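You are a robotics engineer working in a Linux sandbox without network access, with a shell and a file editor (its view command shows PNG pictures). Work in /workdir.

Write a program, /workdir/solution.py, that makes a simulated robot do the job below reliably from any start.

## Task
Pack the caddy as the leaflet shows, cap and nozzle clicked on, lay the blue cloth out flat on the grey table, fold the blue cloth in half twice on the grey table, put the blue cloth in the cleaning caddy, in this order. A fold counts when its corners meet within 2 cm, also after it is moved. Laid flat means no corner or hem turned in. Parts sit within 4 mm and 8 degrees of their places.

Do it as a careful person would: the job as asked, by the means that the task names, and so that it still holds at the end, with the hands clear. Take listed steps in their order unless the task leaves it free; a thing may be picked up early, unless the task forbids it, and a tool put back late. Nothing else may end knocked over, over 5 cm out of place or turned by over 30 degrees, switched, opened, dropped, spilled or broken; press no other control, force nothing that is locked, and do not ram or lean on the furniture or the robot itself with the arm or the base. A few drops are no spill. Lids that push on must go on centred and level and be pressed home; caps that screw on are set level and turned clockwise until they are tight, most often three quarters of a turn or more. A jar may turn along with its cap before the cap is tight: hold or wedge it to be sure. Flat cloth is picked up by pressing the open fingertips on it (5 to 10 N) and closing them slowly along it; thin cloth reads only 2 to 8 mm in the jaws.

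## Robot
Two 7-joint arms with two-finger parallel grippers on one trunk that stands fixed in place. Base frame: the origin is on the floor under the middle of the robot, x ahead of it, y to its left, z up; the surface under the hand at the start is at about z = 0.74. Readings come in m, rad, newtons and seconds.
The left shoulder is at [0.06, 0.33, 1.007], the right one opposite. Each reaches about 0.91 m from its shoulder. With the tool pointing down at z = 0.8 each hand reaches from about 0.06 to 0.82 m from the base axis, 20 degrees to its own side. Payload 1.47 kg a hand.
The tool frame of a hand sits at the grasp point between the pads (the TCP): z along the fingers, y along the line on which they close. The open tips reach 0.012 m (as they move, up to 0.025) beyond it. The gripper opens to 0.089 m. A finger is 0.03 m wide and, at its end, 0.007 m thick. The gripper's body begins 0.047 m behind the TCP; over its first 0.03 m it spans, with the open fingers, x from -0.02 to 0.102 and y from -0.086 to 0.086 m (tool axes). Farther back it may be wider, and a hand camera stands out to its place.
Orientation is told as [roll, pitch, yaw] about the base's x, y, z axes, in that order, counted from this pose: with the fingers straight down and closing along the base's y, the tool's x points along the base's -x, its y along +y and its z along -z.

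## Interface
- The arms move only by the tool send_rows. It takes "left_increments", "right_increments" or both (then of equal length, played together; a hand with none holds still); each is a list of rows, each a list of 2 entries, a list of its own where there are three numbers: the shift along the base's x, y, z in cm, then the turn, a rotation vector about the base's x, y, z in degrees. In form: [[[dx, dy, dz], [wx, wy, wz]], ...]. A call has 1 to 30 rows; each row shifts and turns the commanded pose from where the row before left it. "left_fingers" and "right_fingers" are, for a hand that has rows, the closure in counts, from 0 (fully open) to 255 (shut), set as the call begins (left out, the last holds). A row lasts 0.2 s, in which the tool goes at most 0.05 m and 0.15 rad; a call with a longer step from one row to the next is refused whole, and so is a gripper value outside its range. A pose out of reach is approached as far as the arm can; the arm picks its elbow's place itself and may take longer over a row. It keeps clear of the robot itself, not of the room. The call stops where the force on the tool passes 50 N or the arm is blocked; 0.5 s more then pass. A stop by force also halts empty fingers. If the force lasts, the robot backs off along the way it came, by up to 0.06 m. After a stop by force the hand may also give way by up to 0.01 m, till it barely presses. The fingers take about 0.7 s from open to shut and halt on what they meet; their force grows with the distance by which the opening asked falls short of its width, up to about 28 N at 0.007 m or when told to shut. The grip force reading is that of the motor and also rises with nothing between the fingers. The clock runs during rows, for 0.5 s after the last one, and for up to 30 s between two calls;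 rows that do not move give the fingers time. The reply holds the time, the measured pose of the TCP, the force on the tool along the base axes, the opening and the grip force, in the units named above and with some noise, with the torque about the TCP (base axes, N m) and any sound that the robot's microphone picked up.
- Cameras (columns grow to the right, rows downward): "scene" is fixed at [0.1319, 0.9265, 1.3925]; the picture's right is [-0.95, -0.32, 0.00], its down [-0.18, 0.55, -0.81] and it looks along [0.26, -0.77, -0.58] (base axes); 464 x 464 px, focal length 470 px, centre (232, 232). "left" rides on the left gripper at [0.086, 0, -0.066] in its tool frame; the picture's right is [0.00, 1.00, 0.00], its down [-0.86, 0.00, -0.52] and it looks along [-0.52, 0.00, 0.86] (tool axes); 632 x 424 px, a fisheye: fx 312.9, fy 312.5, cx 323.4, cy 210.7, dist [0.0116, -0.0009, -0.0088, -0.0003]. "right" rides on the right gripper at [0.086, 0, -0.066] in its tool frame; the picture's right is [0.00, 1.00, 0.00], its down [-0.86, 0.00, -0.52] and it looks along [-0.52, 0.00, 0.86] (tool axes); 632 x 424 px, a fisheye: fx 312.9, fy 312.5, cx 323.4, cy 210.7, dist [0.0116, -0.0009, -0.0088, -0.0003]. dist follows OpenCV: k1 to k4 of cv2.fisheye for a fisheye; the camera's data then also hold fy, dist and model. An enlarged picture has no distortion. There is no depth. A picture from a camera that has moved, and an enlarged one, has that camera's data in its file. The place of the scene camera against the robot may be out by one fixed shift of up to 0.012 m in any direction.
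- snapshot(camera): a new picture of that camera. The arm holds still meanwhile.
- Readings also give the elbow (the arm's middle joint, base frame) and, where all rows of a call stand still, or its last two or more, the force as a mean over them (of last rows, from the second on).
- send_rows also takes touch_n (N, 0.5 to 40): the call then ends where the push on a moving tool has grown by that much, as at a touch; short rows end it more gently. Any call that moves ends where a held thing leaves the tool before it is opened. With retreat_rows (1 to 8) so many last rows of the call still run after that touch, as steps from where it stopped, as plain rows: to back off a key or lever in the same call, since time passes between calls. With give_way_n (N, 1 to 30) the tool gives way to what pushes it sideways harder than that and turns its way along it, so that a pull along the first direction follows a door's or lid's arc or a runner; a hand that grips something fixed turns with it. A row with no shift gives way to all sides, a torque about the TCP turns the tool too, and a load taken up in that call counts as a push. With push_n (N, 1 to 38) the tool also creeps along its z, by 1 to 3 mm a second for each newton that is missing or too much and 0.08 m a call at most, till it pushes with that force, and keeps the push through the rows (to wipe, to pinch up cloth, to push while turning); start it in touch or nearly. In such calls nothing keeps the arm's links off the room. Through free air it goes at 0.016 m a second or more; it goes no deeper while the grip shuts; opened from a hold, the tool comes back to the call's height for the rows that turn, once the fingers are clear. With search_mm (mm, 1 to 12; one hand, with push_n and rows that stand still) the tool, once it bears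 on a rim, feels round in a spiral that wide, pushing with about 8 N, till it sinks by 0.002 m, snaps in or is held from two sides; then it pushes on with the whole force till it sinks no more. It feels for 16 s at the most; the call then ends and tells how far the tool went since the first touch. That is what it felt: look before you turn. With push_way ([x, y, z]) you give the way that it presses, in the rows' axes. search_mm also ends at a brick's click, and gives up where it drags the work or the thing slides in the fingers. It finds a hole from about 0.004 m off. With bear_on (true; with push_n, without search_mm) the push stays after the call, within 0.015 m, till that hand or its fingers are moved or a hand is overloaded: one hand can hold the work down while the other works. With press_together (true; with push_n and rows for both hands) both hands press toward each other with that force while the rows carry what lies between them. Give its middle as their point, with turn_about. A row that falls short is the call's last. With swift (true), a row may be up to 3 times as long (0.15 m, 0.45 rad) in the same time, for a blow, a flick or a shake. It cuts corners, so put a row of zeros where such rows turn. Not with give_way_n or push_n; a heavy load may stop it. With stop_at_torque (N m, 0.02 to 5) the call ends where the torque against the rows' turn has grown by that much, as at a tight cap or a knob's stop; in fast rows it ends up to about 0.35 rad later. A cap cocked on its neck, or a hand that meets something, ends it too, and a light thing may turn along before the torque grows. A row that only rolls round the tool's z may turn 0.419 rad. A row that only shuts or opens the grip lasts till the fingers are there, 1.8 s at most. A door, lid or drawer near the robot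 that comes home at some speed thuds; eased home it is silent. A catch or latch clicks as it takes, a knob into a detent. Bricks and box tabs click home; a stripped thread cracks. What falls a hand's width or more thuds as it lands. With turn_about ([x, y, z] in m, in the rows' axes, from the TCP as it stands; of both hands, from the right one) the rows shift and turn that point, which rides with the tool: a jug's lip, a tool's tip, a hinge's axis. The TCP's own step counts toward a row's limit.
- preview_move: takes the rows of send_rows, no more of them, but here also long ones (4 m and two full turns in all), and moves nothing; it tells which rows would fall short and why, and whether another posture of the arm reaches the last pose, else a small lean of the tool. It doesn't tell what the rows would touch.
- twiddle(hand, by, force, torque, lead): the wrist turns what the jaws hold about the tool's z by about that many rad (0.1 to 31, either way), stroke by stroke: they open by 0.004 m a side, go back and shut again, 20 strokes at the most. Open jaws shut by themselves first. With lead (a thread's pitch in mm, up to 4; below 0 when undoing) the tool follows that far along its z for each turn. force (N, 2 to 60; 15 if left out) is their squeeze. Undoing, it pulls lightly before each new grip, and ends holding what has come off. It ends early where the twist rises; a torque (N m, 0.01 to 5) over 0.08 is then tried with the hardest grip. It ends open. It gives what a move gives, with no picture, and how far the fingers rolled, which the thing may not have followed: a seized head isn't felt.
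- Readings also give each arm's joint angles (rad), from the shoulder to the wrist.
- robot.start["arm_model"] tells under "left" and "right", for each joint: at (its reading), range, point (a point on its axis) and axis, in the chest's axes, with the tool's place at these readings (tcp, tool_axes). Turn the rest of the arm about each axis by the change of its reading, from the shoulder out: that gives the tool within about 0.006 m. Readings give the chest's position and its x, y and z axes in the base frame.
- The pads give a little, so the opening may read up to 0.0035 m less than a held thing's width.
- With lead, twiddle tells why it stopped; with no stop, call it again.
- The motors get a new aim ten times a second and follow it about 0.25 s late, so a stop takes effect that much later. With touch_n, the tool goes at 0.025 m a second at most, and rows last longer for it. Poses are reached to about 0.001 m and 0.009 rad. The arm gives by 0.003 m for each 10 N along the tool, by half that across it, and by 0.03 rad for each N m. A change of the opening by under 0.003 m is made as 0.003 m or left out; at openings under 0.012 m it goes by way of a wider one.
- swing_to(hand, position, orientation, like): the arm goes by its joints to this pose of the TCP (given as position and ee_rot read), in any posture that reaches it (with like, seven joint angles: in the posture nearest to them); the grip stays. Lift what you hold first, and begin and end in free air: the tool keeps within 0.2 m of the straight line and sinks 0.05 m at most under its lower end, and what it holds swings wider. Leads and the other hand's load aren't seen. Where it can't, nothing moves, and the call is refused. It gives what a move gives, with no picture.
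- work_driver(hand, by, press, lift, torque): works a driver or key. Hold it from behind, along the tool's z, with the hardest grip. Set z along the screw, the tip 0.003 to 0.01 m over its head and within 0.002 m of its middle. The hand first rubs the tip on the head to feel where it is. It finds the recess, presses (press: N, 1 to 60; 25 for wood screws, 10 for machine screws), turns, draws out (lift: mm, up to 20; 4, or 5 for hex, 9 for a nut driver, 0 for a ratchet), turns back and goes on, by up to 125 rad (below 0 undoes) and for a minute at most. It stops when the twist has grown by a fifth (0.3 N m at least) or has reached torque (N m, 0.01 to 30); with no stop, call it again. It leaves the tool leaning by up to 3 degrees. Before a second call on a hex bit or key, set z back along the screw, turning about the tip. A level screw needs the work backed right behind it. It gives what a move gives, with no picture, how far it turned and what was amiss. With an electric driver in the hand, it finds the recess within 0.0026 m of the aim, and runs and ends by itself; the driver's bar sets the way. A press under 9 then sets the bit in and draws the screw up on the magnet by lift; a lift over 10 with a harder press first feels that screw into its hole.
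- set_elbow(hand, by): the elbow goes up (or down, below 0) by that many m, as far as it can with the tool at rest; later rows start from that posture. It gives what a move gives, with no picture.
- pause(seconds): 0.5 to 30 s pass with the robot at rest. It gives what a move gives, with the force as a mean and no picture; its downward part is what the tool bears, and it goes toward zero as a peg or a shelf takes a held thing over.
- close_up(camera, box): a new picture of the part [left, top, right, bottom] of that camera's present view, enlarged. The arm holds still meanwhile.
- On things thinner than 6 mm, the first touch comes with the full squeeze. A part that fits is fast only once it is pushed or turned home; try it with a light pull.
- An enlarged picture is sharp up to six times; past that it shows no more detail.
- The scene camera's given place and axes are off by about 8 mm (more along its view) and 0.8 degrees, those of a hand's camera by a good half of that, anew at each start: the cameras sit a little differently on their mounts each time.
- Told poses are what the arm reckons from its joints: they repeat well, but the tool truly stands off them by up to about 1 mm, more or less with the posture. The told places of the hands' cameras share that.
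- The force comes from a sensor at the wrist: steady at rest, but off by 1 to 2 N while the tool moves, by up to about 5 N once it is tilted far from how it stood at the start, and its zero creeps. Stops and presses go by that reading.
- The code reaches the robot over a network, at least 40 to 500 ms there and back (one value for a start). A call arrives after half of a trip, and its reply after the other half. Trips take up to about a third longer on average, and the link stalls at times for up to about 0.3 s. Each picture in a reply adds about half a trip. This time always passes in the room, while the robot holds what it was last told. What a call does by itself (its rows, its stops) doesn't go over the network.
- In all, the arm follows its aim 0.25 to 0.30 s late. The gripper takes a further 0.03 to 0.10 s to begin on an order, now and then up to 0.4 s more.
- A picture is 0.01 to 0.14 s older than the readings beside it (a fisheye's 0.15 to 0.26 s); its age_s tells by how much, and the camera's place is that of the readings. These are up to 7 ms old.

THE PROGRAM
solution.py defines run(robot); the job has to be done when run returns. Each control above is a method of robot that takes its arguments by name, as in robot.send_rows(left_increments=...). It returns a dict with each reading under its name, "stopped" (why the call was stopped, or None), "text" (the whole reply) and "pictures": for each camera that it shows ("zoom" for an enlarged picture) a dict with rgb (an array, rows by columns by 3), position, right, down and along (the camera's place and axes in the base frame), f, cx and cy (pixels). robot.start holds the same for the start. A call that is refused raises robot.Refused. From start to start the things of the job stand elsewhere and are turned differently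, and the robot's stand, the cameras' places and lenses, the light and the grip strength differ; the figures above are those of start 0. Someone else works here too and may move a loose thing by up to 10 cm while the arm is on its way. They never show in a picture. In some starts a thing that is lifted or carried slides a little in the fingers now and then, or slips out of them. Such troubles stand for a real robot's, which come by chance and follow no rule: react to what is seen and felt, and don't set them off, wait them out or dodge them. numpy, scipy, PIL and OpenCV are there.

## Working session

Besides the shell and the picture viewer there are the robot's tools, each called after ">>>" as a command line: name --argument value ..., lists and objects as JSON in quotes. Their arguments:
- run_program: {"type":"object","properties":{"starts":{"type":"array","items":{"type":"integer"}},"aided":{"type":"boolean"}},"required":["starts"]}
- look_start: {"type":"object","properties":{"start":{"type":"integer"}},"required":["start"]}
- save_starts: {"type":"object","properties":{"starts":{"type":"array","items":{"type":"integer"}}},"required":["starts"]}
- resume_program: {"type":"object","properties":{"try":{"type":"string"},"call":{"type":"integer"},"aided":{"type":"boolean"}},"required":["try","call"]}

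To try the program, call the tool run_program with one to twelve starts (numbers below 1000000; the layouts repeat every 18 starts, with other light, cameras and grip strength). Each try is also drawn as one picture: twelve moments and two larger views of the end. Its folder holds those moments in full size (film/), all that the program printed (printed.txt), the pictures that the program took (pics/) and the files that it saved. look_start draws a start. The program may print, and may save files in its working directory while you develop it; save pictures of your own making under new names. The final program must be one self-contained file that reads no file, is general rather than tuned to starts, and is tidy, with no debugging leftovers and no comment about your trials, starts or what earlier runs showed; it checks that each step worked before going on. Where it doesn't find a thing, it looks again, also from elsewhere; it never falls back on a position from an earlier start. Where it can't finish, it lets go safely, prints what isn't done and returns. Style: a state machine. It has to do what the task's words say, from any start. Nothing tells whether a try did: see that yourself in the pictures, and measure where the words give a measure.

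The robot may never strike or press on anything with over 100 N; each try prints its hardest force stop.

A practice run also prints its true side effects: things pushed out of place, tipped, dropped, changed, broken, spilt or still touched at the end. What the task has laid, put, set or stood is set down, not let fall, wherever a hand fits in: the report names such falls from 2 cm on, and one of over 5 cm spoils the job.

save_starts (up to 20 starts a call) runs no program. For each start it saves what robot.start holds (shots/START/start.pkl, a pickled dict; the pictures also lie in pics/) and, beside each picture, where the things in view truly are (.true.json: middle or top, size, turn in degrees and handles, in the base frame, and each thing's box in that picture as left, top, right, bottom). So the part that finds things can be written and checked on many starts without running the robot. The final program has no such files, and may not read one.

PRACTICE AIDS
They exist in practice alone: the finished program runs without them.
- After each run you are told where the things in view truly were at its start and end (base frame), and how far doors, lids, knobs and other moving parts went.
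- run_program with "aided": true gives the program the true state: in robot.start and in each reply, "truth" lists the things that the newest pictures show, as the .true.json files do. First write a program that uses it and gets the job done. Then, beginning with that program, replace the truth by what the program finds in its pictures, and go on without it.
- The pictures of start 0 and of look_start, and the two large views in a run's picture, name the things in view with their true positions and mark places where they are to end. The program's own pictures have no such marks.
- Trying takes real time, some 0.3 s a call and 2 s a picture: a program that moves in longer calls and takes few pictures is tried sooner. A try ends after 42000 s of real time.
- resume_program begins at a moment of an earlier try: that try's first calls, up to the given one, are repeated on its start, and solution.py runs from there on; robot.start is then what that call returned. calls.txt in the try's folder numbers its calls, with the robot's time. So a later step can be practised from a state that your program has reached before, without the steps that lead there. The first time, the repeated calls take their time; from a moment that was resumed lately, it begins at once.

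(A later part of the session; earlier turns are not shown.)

>>> run_program --starts '[366,367,368,369,370,371,372,373,374,375,376,377]'

```text
start 366: the program ran to its end; ended at 461 s after 174 calls; force stops 0; side effects: none; picture: runs/074_start366/film.png
truly, at the start (base frame, m): cleaning caddy middle [0.459, -0.435, 0.755], turned -161.0 degrees; screen spray middle [0.577, 0.344, 0.811], turned 51.0 degrees; keyboard brush middle [0.483, 0.288, 0.802], turned -76.0 degrees; air blower middle [0.633, 0.223, 0.766], turned -168.0 degrees; spray cap middle [0.352, 0.328, 0.754], turned -169.0 degrees; blower nozzle middle [0.532, 0.311, 0.764], turned 124.0 degrees; blue cloth middle [0.413, -0.066, 0.761], its own corners [[0.434, 0.034, 0.741], [0.351, -0.059, 0.741], [0.374, -0.185, 0.741], [0.496, -0.016, 0.741]], 25% lying open; grey table top [0.595, -0.085, 0.74], turned 90.0 degrees; cleaning caddy top [0.447, -0.401, 0.745], turned -161.0 degrees; parts board middle [0.483, 0.288, 0.753], turned -76.0 degrees
truly, at the end (base frame, m): cleaning caddy middle [0.459, -0.435, 0.755], turned -161.0 degrees; screen spray middle [0.579, -0.518, 0.798], turned -41.0 degrees; keyboard brush middle [0.498, -0.548, 0.802], turned -167.0 degrees; air blower middle [0.417, -0.574, 0.792], turned 10.0 degrees; spray cap middle [0.579, -0.518, 0.843], turned 87.0 degrees; blower nozzle middle [0.697, -0.149, 0.746], turned 178.0 degrees; blue cloth middle [0.413, -0.066, 0.761], its own corners [[0.434, 0.034, 0.741], [0.351, -0.059, 0.741], [0.374, -0.185, 0.741], [0.496, -0.016, 0.741]], 25% lying open; grey table top [0.595, -0.085, 0.74], turned 90.0 degrees; cleaning caddy top [0.447, -0.401, 0.745], turned -161.0 degrees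; blue plug middle [0.482, -0.879, 0.746], turned 0.0 degrees
truly, parts that move: cardboard file first side turns from 90 (shut) to 0 (open) degrees: -0 at the start, -0 to -0 on the way, -0 at the end; cardboard file second side turns from 90 (shut) to 0 (open) degrees: -0 at the start, -0 to -0 on the way, -0 at the end
Stopped: could not get at the nozzle. Not done: pack the caddy; lay the cloth out flat; fold the cloth once; fold the cloth twice; put the cloth in the caddy.

start 367: the program ran to its end; ended at 465 s after 218 calls; force stops 0; side effects: none; picture: runs/074_start367/film.png
truly, at the start (base frame, m): cleaning caddy middle [0.426, -0.499, 0.755], turned 35.0 degrees; screen spray middle [0.435, 0.359, 0.811], turned 170.0 degrees; keyboard brush middle [0.53, 0.314, 0.802], turned -101.0 degrees; air blower middle [0.678, 0.253, 0.805], turned 65.0 degrees; spray cap middle [0.376, 0.33, 0.773], turned -13.0 degrees; blower nozzle middle [0.601, 0.265, 0.764], turned 72.0 degrees; blue cloth middle [0.484, -0.026, 0.759], its own corners [[0.514, 0.082, 0.741], [0.456, -0.024, 0.741], [0.409, -0.156, 0.741], [0.592, 0.017, 0.744]], 27% lying open; grey table top [0.595, -0.085, 0.74], turned 90.0 degrees; cleaning caddy top [0.447, -0.529, 0.745], turned 35.0 degrees; parts board middle [0.53, 0.314, 0.753], turned -101.0 degrees
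truly, at the end (base frame, m): cleaning caddy middle [0.426, -0.5, 0.755], turned 35.0 degrees; screen spray middle [0.289, -0.452, 0.798], turned 156.0 degrees; keyboard brush middle [0.358, -0.403, 0.802], turned 107.0 degrees; air blower middle [0.429, -0.354, 0.792], turned 19.0 degrees; spray cap middle [0.289, -0.452, 0.843], turned -72.0 degrees; blower nozzle middle [0.429, -0.354, 0.853], turned 74.0 degrees; blue cloth middle [0.464, -0.535, 0.748], its own corners [[0.584, -0.553, 0.748], [0.576, -0.557, 0.757], [0.575, -0.55, 0.757], [0.582, -0.55, 0.746]], 27% lying open; grey table top [0.595, -0.085, 0.74], turned 90.0 degrees; cleaning caddy top [0.447, -0.529, 0.745], turned 35.0 degrees; blue plug middle [0.482, -0.879, 0.746], turned 0.0 degrees
truly, parts that move: cardboard file low outer wall turns from 90 (shut) to 0 (open) degrees: 0 at the start, 0 to 0 on the way, 0 at the end; cardboard file low wall top turns from 90 (shut) to 0 (open) degrees: -0 at the start, -0 to -0 on the way, -0 at the end; cardboard file low inner wall turns from 90 (shut) to 0 (open) degrees: -0 at the start, -0 to -0 on the way, -0 at the end

start 368: the program ran to its end; ended at 540 s after 236 calls; force stops 0; side effects: none; picture: runs/074_start368/film.png
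truly, at the start (base frame, m): cleaning caddy middle [0.445, -0.357, 0.755], turned -143.0 degrees; screen spray middle [0.314, 0.271, 0.811], turned -145.0 degrees; keyboard brush middle [0.392, 0.246, 0.802], turned -106.0 degrees; air blower middle [0.61, 0.161, 0.766], turned 86.0 degrees; spray cap middle [0.421, 0.339, 0.755], turned -103.0 degrees; blower nozzle middle [0.265, 0.3, 0.764], turned 166.0 degrees; blue cloth middle [0.444, -0.012, 0.759], its own corners [[0.477, 0.078, 0.741], [0.372, 0.005, 0.741], [0.369, -0.109, 0.741], [0.568, 0.027, 0.746]], 28% lying open; grey table top [0.595, -0.085, 0.74], turned 90.0 degrees; cleaning caddy top [0.423, -0.328, 0.745], turned -143.0 degrees; parts board middle [0.392, 0.246, 0.753], turned -106.0 degrees
truly, at the end (base frame, m): cleaning caddy middle [0.445, -0.357, 0.755], turned -143.0 degrees; screen spray middle [0.585, -0.399, 0.798], turned 140.0 degrees; keyboard brush middle [0.517, -0.451, 0.802], turned -166.0 degrees; air blower middle [0.45, -0.502, 0.792], turned 2.0 degrees; spray cap middle [0.585, -0.399, 0.843], turned -101.0 degrees; blower nozzle middle [0.45, -0.502, 0.853], turned -77.0 degrees; blue cloth middle [0.41, -0.333, 0.748], its own corners [[0.297, -0.306, 0.748], [0.292, -0.314, 0.756], [0.294, -0.319, 0.756], [0.298, -0.308, 0.746]], 27% lying open; grey table top [0.595, -0.085, 0.74], turned 90.0 degrees; cleaning caddy top [0.423, -0.328, 0.745], turned -143.0 degrees; blue plug middle [0.482, -0.879, 0.746], turned 0.0 degrees

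start 369: the program ran to its end; ended at 439 s after 214 calls; force stops 0; side effects: none; picture: runs/074_start369/film.png
truly, at the start (base frame, m): cleaning caddy middle [0.485, -0.422, 0.755], turned 75.0 degrees; screen spray middle [0.331, 0.294, 0.811], turned 116.0 degrees; keyboard brush middle [0.457, 0.334, 0.802], turned -73.0 degrees; air blower middle [0.541, 0.243, 0.766], turned 60.0 degrees; spray cap middle [0.413, 0.25, 0.754], turned -163.0 degrees; blower nozzle middle [0.553, 0.427, 0.754], turned 178.0 degrees; blue cloth middle [0.418, 0.067, 0.762], its own corners [[0.452, 0.169, 0.741], [0.358, 0.083, 0.741], [0.358, -0.044, 0.741], [0.514, 0.126, 0.742]], 25% lying open; grey table top [0.595, -0.035, 0.74], turned 90.0 degrees; cleaning caddy top [0.52, -0.432, 0.745], turned 75.0 degrees; parts board middle [0.457, 0.334, 0.753], turned -73.0 degrees
truly, at the end (base frame, m): cleaning caddy middle [0.487, -0.424, 0.755], turned 76.0 degrees; screen spray middle [0.351, -0.477, 0.798], turned 26.0 degrees; keyboard brush middle [0.373, -0.394, 0.802], turned -87.0 degrees; air blower middle [0.394, -0.312, 0.792], turned 51.0 degrees; spray cap middle [0.351, -0.477, 0.843], turned -71.0 degrees; blower nozzle middle [0.394, -0.312, 0.853], turned 120.0 degrees; blue cloth middle [0.534, -0.424, 0.749], its own corners [[0.637, -0.365, 0.748], [0.638, -0.372, 0.755], [0.634, -0.37, 0.762], [0.637, -0.364, 0.746]], 27% lying open; grey table top [0.595, -0.035, 0.74], turned 90.0 degrees; cleaning caddy top [0.522, -0.433, 0.745], turned 76.0 degrees; blue plug middle [0.482, -0.829, 0.746], turned 0.0 degrees; blue plug middle [0.534, -0.837, 0.746], turned 0.0 degrees
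truly, parts that move: cardboard file low inner wall turns from 90 (shut) to 0 (open) degrees: -0 at the start, -0 to -0 on the way, -0 at the end

start 370: the program ran to its end; ended at 487 s after 242 calls; force stops 0; side effects: none; picture: runs/074_start370/film.png
truly, at the start (base frame, m): cleaning caddy middle [0.448, -0.497, 0.755], turned 4.0 degrees; screen spray middle [0.3, 0.389, 0.758], turned -108.0 degrees; keyboard brush middle [0.518, 0.302, 0.802], turned -108.0 degrees; air blower middle [0.626, 0.145, 0.766], turned 155.0 degrees; spray cap middle [0.469, 0.416, 0.755], turned 111.0 degrees; blower nozzle middle [0.536, 0.235, 0.746], turned 39.0 degrees; blue cloth middle [0.441, 0.042, 0.761], its own corners [[0.474, 0.15, 0.741], [0.4, 0.071, 0.741], [0.377, -0.086, 0.741], [0.559, 0.046, 0.745]], 24% lying open; grey table top [0.595, -0.085, 0.74], turned 90.0 degrees; cleaning caddy top [0.45, -0.533, 0.745], turned 4.0 degrees; parts board middle [0.518, 0.302, 0.753], turned -108.0 degrees; teal t-shirt middle [0.813, -0.485, 0.776], its own corners (two of the hem, then the upper outer ends) [[0.734, -0.49, 0.745], [0.806, -0.482, 0.745], [0.863, -0.584, 0.745], [0.758, -0.409, 0.745]], the middle of its top edge [0.897, -0.508, 0.749], 20% lying open
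truly, at the end (base frame, m): cleaning caddy middle [0.448, -0.497, 0.755], turned 4.0 degrees; screen spray middle [0.356, -0.385, 0.798], turned 64.0 degrees; keyboard brush middle [0.441, -0.38, 0.802], turned 117.0 degrees; air blower middle [0.527, -0.374, 0.792], turned 120.0 degrees; spray cap middle [0.356, -0.385, 0.843], turned 56.0 degrees; blower nozzle middle [0.527, -0.374, 0.853], turned 73.0 degrees; blue cloth middle [0.464, -0.542, 0.749], its own corners [[0.553, -0.624, 0.748], [0.551, -0.621, 0.756], [0.551, -0.614, 0.758], [0.555, -0.62, 0.746]], 26% lying open; grey table top [0.595, -0.085, 0.74], turned 90.0 degrees; cleaning caddy top [0.45, -0.533, 0.745], turned 4.0 degrees; blue plug middle [0.482, -0.879, 0.746], turned 0.0 degrees
truly, parts that move: cardboard file low inner wall turns from 90 (shut) to 0 (open) degrees: -0 at the start, -0 to -0 on the way, -0 at the end

start 371: the program ran to its end; ended at 568 s after 282 calls; force stops 0; side effects: none; picture: runs/074_start371/film.png
truly, at the start (base frame, m): cleaning caddy middle [0.45, -0.466, 0.755], turned -26.0 degrees; screen spray middle [0.576, 0.209, 0.758], turned 9.0 degrees; keyboard brush middle [0.425, 0.297, 0.802], turned -81.0 degrees; air blower middle [0.523, 0.431, 0.766], turned 2.0 degrees; spray cap middle [0.256, 0.221, 0.754], turned -57.0 degrees; blower nozzle middle [0.334, 0.277, 0.764], turned 93.0 degrees; blue cloth middle [0.369, -0.01, 0.761], its own corners [[0.395, 0.085, 0.741], [0.307, 0.003, 0.741], [0.332, -0.136, 0.741], [0.456, 0.043, 0.741]], 25% lying open; grey table top [0.595, -0.085, 0.74], turned 90.0 degrees; cleaning caddy top [0.434, -0.498, 0.745], turned -26.0 degrees; parts board middle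 [0.425, 0.297, 0.753], turned -81.0 degrees; teal t-shirt middle [0.813, -0.485, 0.776], its own corners (two of the hem, then the upper outer ends) [[0.734, -0.49, 0.745], [0.806, -0.482, 0.745], [0.863, -0.584, 0.745], [0.758, -0.409, 0.745]], the middle of its top edge [0.897, -0.508, 0.749], 20% lying open
truly, at the end (base frame, m): cleaning caddy middle [0.45, -0.466, 0.755], turned -26.0 degrees; screen spray middle [0.426, -0.323, 0.798], turned 45.0 degrees; keyboard brush middle [0.502, -0.36, 0.802], turned -111.0 degrees; air blower middle [0.579, -0.397, 0.792], turned -59.0 degrees; spray cap middle [0.426, -0.323, 0.843], turned -88.0 degrees; blower nozzle middle [0.579, -0.397, 0.853], turned -93.0 degrees; blue cloth middle [0.436, -0.517, 0.748], its own corners [[0.476, -0.629, 0.748], [0.463, -0.63, 0.758], [0.47, -0.624, 0.757], [0.474, -0.627, 0.746]], 27% lying open; grey table top [0.595, -0.085, 0.74], turned 90.0 degrees; cleaning caddy top [0.434, -0.498, 0.745], turned -26.0 degrees
truly, parts that move: cardboard file low outer wall turns from 90 (shut) to 0 (open) degrees: 0 at the start, 0 to 0 on the way, 0 at the end; cardboard file low wall top turns from 90 (shut) to 0 (open) degrees: -0 at the start, -0 to -0 on the way, -0 at the end; cardboard file low inner wall turns from 90 (shut) to 0 (open) degrees: -0 at the start, -0 to -0 on the way, -0 at the end

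start 372: the program ran to its end; ended at 548 s after 246 calls; force stops 0; side effects: none; picture: runs/074_start372/film.png
truly, at the start (base frame, m): cleaning caddy middle [0.446, -0.427, 0.755], turned 46.0 degrees; screen spray middle [0.567, 0.428, 0.759], turned 169.0 degrees; keyboard brush middle [0.512, 0.303, 0.802], turned -100.0 degrees; air blower middle [0.731, 0.195, 0.766], turned 20.0 degrees; spray cap middle [0.648, 0.318, 0.773], turned -69.0 degrees; blower nozzle middle [0.424, 0.266, 0.746], turned -140.0 degrees; blue cloth middle [0.493, -0.031, 0.763], its own corners [[0.51, 0.071, 0.741], [0.452, -0.034, 0.741], [0.469, -0.177, 0.741], [0.566, 0.043, 0.747]], 26% lying open; grey table top [0.595, -0.085, 0.74], turned 90.0 degrees; cleaning caddy top [0.472, -0.452, 0.745], turned 46.0 degrees; parts board middle [0.512, 0.303, 0.753], turned -100.0 degrees; teal t-shirt middle [0.813, -0.485, 0.776], its own corners (two of the hem, then the upper outer ends) [[0.734, -0.49, 0.745], [0.806, -0.482, 0.745], [0.863, -0.584, 0.745], [0.758, -0.409, 0.745]], the middle of its top edge [0.897, -0.508, 0.749], 20% lying open; returns basket middle [0.81, -0.495, 0.76], turned -90.0 degrees; caddy leaflet middle [0.843, -0.08, 0.873], turned -97.0 degrees
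truly, at the end (base frame, m): cleaning caddy middle [0.446, -0.427, 0.755], turned 47.0 degrees; screen spray middle [0.302, -0.408, 0.798], turned -40.0 degrees; keyboard brush middle [0.36, -0.346, 0.802], turned -145.0 degrees; air blower middle [0.419, -0.285, 0.792], turned -83.0 degrees; spray cap middle [0.302, -0.408, 0.843], turned -111.0 degrees; blower nozzle middle [0.419, -0.285, 0.853], turned 59.0 degrees; blue cloth middle [0.486, -0.463, 0.749], its own corners [[0.604, -0.445, 0.747], [0.601, -0.446, 0.757], [0.6, -0.447, 0.759], [0.601, -0.439, 0.746]], 26% lying open; grey table top [0.595, -0.085, 0.74], turned 90.0 degrees; cleaning caddy top [0.472, -0.452, 0.745], turned 47.0 degrees; blue plug middle [0.482, -0.879, 0.746], turned 0.0 degrees

start 373: the program ran to its end; ended at 522 s after 244 calls; force stops 0; side effects: none; picture: runs/074_start373/film.png
truly, at the start (base frame, m): cleaning caddy middle [0.453, -0.346, 0.755], turned 119.0 degrees; screen spray middle [0.36, 0.147, 0.759], turned 4.0 degrees; keyboard brush middle [0.382, 0.275, 0.802], turned -84.0 degrees; air blower middle [0.533, 0.298, 0.805], turned -96.0 degrees; spray cap middle [0.454, 0.306, 0.773], turned -95.0 degrees; blower nozzle middle [0.348, 0.271, 0.764], turned 99.0 degrees; blue cloth middle [0.392, -0.056, 0.763], its own corners [[0.403, 0.055, 0.741], [0.338, -0.037, 0.741], [0.352, -0.171, 0.741], [0.481, 0.006, 0.741]], 23% lying open; grey table top [0.595, -0.085, 0.74], turned 90.0 degrees; cleaning caddy top [0.484, -0.329, 0.745], turned 119.0 degrees; parts board middle [0.382, 0.275, 0.753], turned -84.0 degrees
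truly, at the end (base frame, m): cleaning caddy middle [0.449, -0.349, 0.755], turned 118.0 degrees; screen spray middle [0.384, -0.479, 0.798], turned 171.0 degrees; keyboard brush middle [0.344, -0.404, 0.802], turned -57.0 degrees; air blower middle [0.306, -0.329, 0.792], turned -143.0 degrees; spray cap middle [0.384, -0.479, 0.843], turned -145.0 degrees; blower nozzle middle [0.306, -0.329, 0.853], turned 42.0 degrees; blue cloth middle [0.493, -0.334, 0.749], its own corners [[0.605, -0.371, 0.748], [0.607, -0.377, 0.755], [0.604, -0.375, 0.756], [0.605, -0.37, 0.746]], 27% lying open; grey table top [0.595, -0.085, 0.74], turned 90.0 degrees; cleaning caddy top [0.481, -0.332, 0.745], turned 118.0 degrees; blue plug middle [0.482, -0.879, 0.746], turned 0.0 degrees
truly, parts that move: light switch rocker turns from -7 (shut) to 7 (open) degrees: 7 at the start, 7 to 7 on the way, 7 at the end

start 374: the program ran to its end; ended at 538 s after 256 calls; force stops 0; side effects: none; picture: runs/074_start374/film.png
truly, at the start (base frame, m): cleaning caddy middle [0.457, -0.304, 0.755], turned 121.0 degrees; screen spray middle [0.438, 0.257, 0.758], turned 174.0 degrees; keyboard brush middle [0.421, 0.372, 0.802], turned -98.0 degrees; air blower middle [0.562, 0.317, 0.805], turned -147.0 degrees; spray cap middle [0.478, 0.438, 0.754], turned 126.0 degrees; blower nozzle middle [0.553, 0.422, 0.746], turned 152.0 degrees; blue cloth middle [0.391, 0.142, 0.757], its own corners [[0.431, 0.231, 0.741], [0.338, 0.173, 0.741], [0.301, 0.052, 0.741], [0.519, 0.174, 0.744]], 29% lying open; grey table top [0.595, 0.015, 0.74], turned 90.0 degrees; cleaning caddy top [0.488, -0.285, 0.745], turned 121.0 degrees; parts board middle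 [0.421, 0.372, 0.753], turned -98.0 degrees
truly, at the end (base frame, m): cleaning caddy middle [0.457, -0.304, 0.755], turned 121.0 degrees; screen spray middle [0.399, -0.437, 0.798], turned 159.0 degrees; keyboard brush middle [0.356, -0.364, 0.802], turned -143.0 degrees; air blower middle [0.313, -0.291, 0.792], turned 155.0 degrees; spray cap middle [0.399, -0.437, 0.843], turned 141.0 degrees; blower nozzle middle [0.313, -0.291, 0.853], turned -89.0 degrees; blue cloth middle [0.503, -0.275, 0.749], its own corners [[0.615, -0.319, 0.748], [0.61, -0.326, 0.751], [0.608, -0.323, 0.759], [0.609, -0.319, 0.746]], 26% lying open; grey table top [0.595, 0.015, 0.74], turned 90.0 degrees; cleaning caddy top [0.488, -0.286, 0.745], turned 121.0 degrees; blue plug middle [0.482, -0.779, 0.746], turned 0.0 degrees; blue plug middle [0.534, -0.787, 0.746], turned 0.0 degrees; parts board middle [0.419, 0.35, 0.753], turned -98.0 degrees

start 375: the program ran to its end; ended at 506 s after 228 calls; force stops 0; side effects: none; picture: runs/074_start375/film.png
truly, at the start (base frame, m): cleaning caddy middle [0.44, -0.427, 0.755], turned -82.0 degrees; screen spray middle [0.369, 0.281, 0.811], turned -76.0 degrees; keyboard brush middle [0.488, 0.251, 0.802], turned -96.0 degrees; air blower middle [0.643, 0.229, 0.805], turned 50.0 degrees; spray cap middle [0.438, 0.325, 0.754], turned 174.0 degrees; blower nozzle middle [0.42, 0.223, 0.764], turned -133.0 degrees; blue cloth middle [0.462, 0.008, 0.76], its own corners [[0.506, 0.095, 0.741], [0.416, 0.042, 0.741], [0.382, -0.106, 0.741], [0.585, 0.013, 0.744]], 27% lying open; grey table top [0.595, -0.085, 0.74], turned 90.0 degrees; cleaning caddy top [0.404, -0.432, 0.745], turned -82.0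 degrees; parts board middle [0.488, 0.251, 0.753], turned -96.0 degrees
truly, at the end (base frame, m): cleaning caddy middle [0.435, -0.424, 0.755], turned -82.0 degrees; screen spray middle [0.541, -0.323, 0.798], turned -137.0 degrees; keyboard brush middle [0.552, -0.408, 0.802], turned 18.0 degrees; air blower middle [0.563, -0.493, 0.792], turned 49.0 degrees; spray cap middle [0.541, -0.323, 0.843], turned 73.0 degrees; blower nozzle middle [0.563, -0.493, 0.853], turned -103.0 degrees; blue cloth middle [0.381, -0.426, 0.748], its own corners [[0.294, -0.341, 0.749], [0.299, -0.343, 0.756], [0.295, -0.349, 0.756], [0.295, -0.343, 0.746]], 27% lying open; grey table top [0.595, -0.085, 0.74], turned 90.0 degrees; cleaning caddy top [0.399, -0.429, 0.745], turned -82.0 degrees; blue plug middle [0.482, -0.879, 0.746], turned 0.0 degrees
truly, parts that move: cardboard file first side low ear turns from 90 (shut) to 0 (open) degrees: 0 at the start, 0 to 0 on the way, 0 at the end; cardboard file first side turns from 90 (shut) to 0 (open) degrees: -0 at the start, -0 to -0 on the way, -0 at the end; cardboard file low outer wall turns from 90 (shut) to 0 (open) degrees: 0 at the start, 0 to 0 on the way, 0 at the end; cardboard file second side turns from 90 (shut) to 0 (open) degrees: -0 at the start, -0 to -0 on the way, -0 at the end; cardboard file second side low ear turns from 90 (shut) to 0 (open) degrees: 0 at the start, 0 to 0 on the way, 0 at the end; cardboard file low wall top turns from 90 (shut) to 0 (open) degrees: -0 at the start, -0 to -0 on the way, -0 at the end; cardboard file low inner wall turns from 90 (shut) to 0 (open) degrees: -0 at the start, -0 to -0 on the way, -0 at the end

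start 376: the program ran to its end; ended at 621 s after 262 calls; force stops 0; side effects: none; picture: runs/074_start376/film.png
truly, at the start (base frame, m): cleaning caddy middle [0.447, -0.447, 0.755], turned 39.0 degrees; screen spray middle [0.449, 0.298, 0.811], turned -95.0 degrees; keyboard brush middle [0.387, 0.304, 0.802], turned -95.0 degrees; air blower middle [0.243, 0.428, 0.766], turned -8.0 degrees; spray cap middle [0.255, 0.278, 0.773], turned 152.0 degrees; blower nozzle middle [0.344, 0.345, 0.764], turned 89.0 degrees; blue cloth middle [0.454, -0.088, 0.761], its own corners [[0.472, 0.016, 0.741], [0.422, -0.083, 0.741], [0.406, -0.22, 0.741], [0.557, -0.029, 0.742]], 27% lying open; grey table top [0.595, -0.085, 0.74], turned 90.0 degrees; cleaning caddy top [0.469, -0.475, 0.745], turned 39.0 degrees; parts board middle [0.387, 0.304, 0.753], turned -95.0 degrees
truly, at the end (base frame, m): cleaning caddy middle [0.447, -0.447, 0.755], turned 39.0 degrees; screen spray middle [0.307, -0.408, 0.798], turned -81.0 degrees; keyboard brush middle [0.373, -0.355, 0.802], turned -127.0 degrees; air blower middle [0.439, -0.301, 0.792], turned 153.0 degrees; spray cap middle [0.307, -0.408, 0.843], turned 78.0 degrees; blower nozzle middle [0.439, -0.301, 0.853], turned -168.0 degrees; blue cloth middle [0.482, -0.477, 0.749], its own corners [[0.601, -0.493, 0.749], [0.598, -0.49, 0.757], [0.596, -0.486, 0.76], [0.602, -0.492, 0.746]], 27% lying open; grey table top [0.595, -0.085, 0.74], turned 90.0 degrees; cleaning caddy top [0.469, -0.475, 0.745], turned 39.0 degrees; blue plug middle [0.482, -0.879, 0.746], turned 0.0 degrees
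truly, parts that move: cardboard file first side turns from 90 (shut) to 0 (open) degrees: -0 at the start, -0 to -0 on the way, -0 at the end

start 377: the program ran to its end; ended at 595 s after 260 calls; force stops 0; side effects: none; picture: runs/074_start377/film.png
truly, at the start (base frame, m): cleaning caddy middle [0.434, -0.47, 0.755], turned 94.0 degrees; screen spray middle [0.387, 0.134, 0.758], turned -3.0 degrees; keyboard brush middle [0.375, 0.266, 0.802], turned -92.0 degrees; air blower middle [0.486, 0.373, 0.766], turned 166.0 degrees; spray cap middle [0.472, 0.245, 0.773], turned 160.0 degrees; blower nozzle middle [0.396, 0.301, 0.764], turned -120.0 degrees; blue cloth middle [0.444, -0.077, 0.762], its own corners [[0.463, 0.032, 0.741], [0.378, -0.064, 0.741], [0.397, -0.206, 0.741], [0.536, -0.008, 0.742]], 27% lying open; grey table top [0.595, -0.085, 0.74], turned 90.0 degrees; cleaning caddy top [0.47, -0.467, 0.745], turned 94.0 degrees; parts board middle [0.375, 0.266, 0.753], turned -92.0 degrees
truly, at the end (base frame, m): cleaning caddy middle [0.431, -0.475, 0.755], turned 92.0 degrees; screen spray middle [0.315, -0.563, 0.798], turned -105.0 degrees; keyboard brush middle [0.313, -0.478, 0.802], turned -17.0 degrees; air blower middle [0.31, -0.393, 0.792], turned -56.0 degrees; spray cap middle [0.315, -0.563, 0.843], turned 71.0 degrees; blower nozzle middle [0.311, -0.393, 0.853], turned 52.0 degrees; blue cloth middle [0.479, -0.475, 0.749], its own corners [[0.552, -0.566, 0.751], [0.553, -0.568, 0.759], [0.553, -0.564, 0.76], [0.553, -0.565, 0.746]], 26% lying open; grey table top [0.595, -0.085, 0.74], turned 90.0 degrees; cleaning caddy top [0.467, -0.474, 0.745], turned 92.0 degrees; blue plug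 middle [0.482, -0.879, 0.746], turned 0.0 degrees
```

```bash
cd /workdir
ls runs/074_start366 ; python3 - <<'E'
import numpy as np
C={367:[[0.584,-0.553,0.748],[0.576,-0.557,0.757],[0.575,-0.55,0.757],[0.582,-0.55,0.746]],368:[[0.297,-0.306,0.748],[0.292,-0.314,0.756],[0.294,-0.319,0.756],[0.298,-0.308,0.746]],369:[[0.637,-0.365,0.748],[0.638,-0.372,0.755],[0.634,-0.37,0.762],[0.637,-0.364,0.746]],370:[[0.553,-0.624,0.748],[0.551,-0.621,0.756],[0.551,-0.614,0.758],[0.555,-0.62,0.746]],371:[[0.476,-0.629,0.748],[0.463,-0.63,0.758],[0.47,-0.624,0.757],[0.474,-0.627,0.746]],372:[[0.604,-0.445,0.747],[0.601,-0.446,0.757],[0.6,-0.447,0.759],[0.601,-0.439,0.746]],373:[[0.605,-0.371,0.748],[0.607,-0.377,0.755],[0.604,-0.375,0.756],[0.605,-0.37,0.746]],374:[[0.615,-0.319,0.748],[0.61,-0.326,0.751],[0.608,-0.323,0.759],[0.609,-0.319,0.746]],375:[[0.294,-0.341,0.749],[0.299,-0.343,0.756],[0.295,-0.349,0.756],[0.295,-0.343,0.746]],376:[[0.601,-0.493,0.749],[0.598,-0.49,0.757],[0.596,-0.486,0.76],[0.602,-0.492,0.746]],377:[[0.552,-0.566,0.751],[0.553,-0.568,0.759],[0.553,-0.564,0.76],[0.553,-0.565,0.746]]}
print({k:round(1000*np.linalg.norm(np.array(c)[:,None]-c,axis=-1).max(),1) for k,c in C.items()})
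E
tail -75 runs/074_start366/calls.txt | cut -c1-60 | tr '\n' ';' | cut -c1-2000
```

```text
calls.txt
film
film.png
pics
printed.txt
solution.py
{367: np.float64(14.4), 368: np.float64(15.6), 369: np.float64(17.3), 370: np.float64(14.3), 371: np.float64(16.6), 372: np.float64(15.3), 373: np.float64(11.6), 374: np.float64(13.6), 375: np.float64(11.7), 376: np.float64(16.4), 377: np.float64(14.0)}
100 261.5 s send_rows;101 263.4 s send_rows;102 269.8 s send_rows;103 270.2 s close_up;104 273.0 s send_rows;105 273.4 s close_up;106 275.7 s send_rows;107 278.6 s send_rows;108 279.9 s send_rows;109 281.8 s send_rows;110 283.8 s send_rows;111 285.1 s send_rows;112 285.4 s close_up;113 289.3 s send_rows;114 289.6 s snapshot;115 295.3 s send_rows;116 302.2 s send_rows;117 304.7 s send_rows;118 305.1 s close_up;119 315.2 s send_rows;120 317.7 s send_rows;121 321.4 s send_rows;122 321.7 s close_up;123 324.7 s send_rows;124 326.9 s send_rows;125 328.5 s send_rows;126 331.8 s send_rows;127 334.1 s send_rows;128 336.3 s send_rows;129 337.6 s send_rows;130 339.4 s send_rows;131 344.9 s send_rows;132 351.1 s send_rows;133 351.4 s close_up;134 353.6 s send_rows;135 355.6 s send_rows;136 357.7 s send_rows;137 364.0 s send_rows;138 364.4 s close_up;139 368.2 s send_rows;140 368.5 s close_up;141 370.8 s send_rows;142 374.3 s send_rows;143 376.4 s send_rows;144 377.7 s send_rows;145 379.4 s send_rows;146 381.3 s send_rows;147 382.7 s send_rows;148 383.1 s close_up;149 388.2 s send_rows;150 388.5 s snapshot;151 394.4 s send_rows;152 400.7 s send_rows;153 401.0 s close_up;154 404.9 s send_rows;155 407.1 s send_rows;156 408.5 s send_rows;157 412.4 s send_rows;158 414.9 s send_rows;159 415.2 s snapshot;160 421.6 s send_rows;161 422.0 s close_up;162 425.4 s send_rows;163 425.7 s snapshot;164 432.8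 s send_rows;165 433.2 s close_up;166 436.5 s send_rows;167 436.9 s snapshot;168 443.4 s send_rows;169 443.7 s close_up;170 447.0 s send_rows;171 447.3 s snapshot;172 454.1 s send_rows;173 454.5 s close_up;174 461.0 s send_rows;
```

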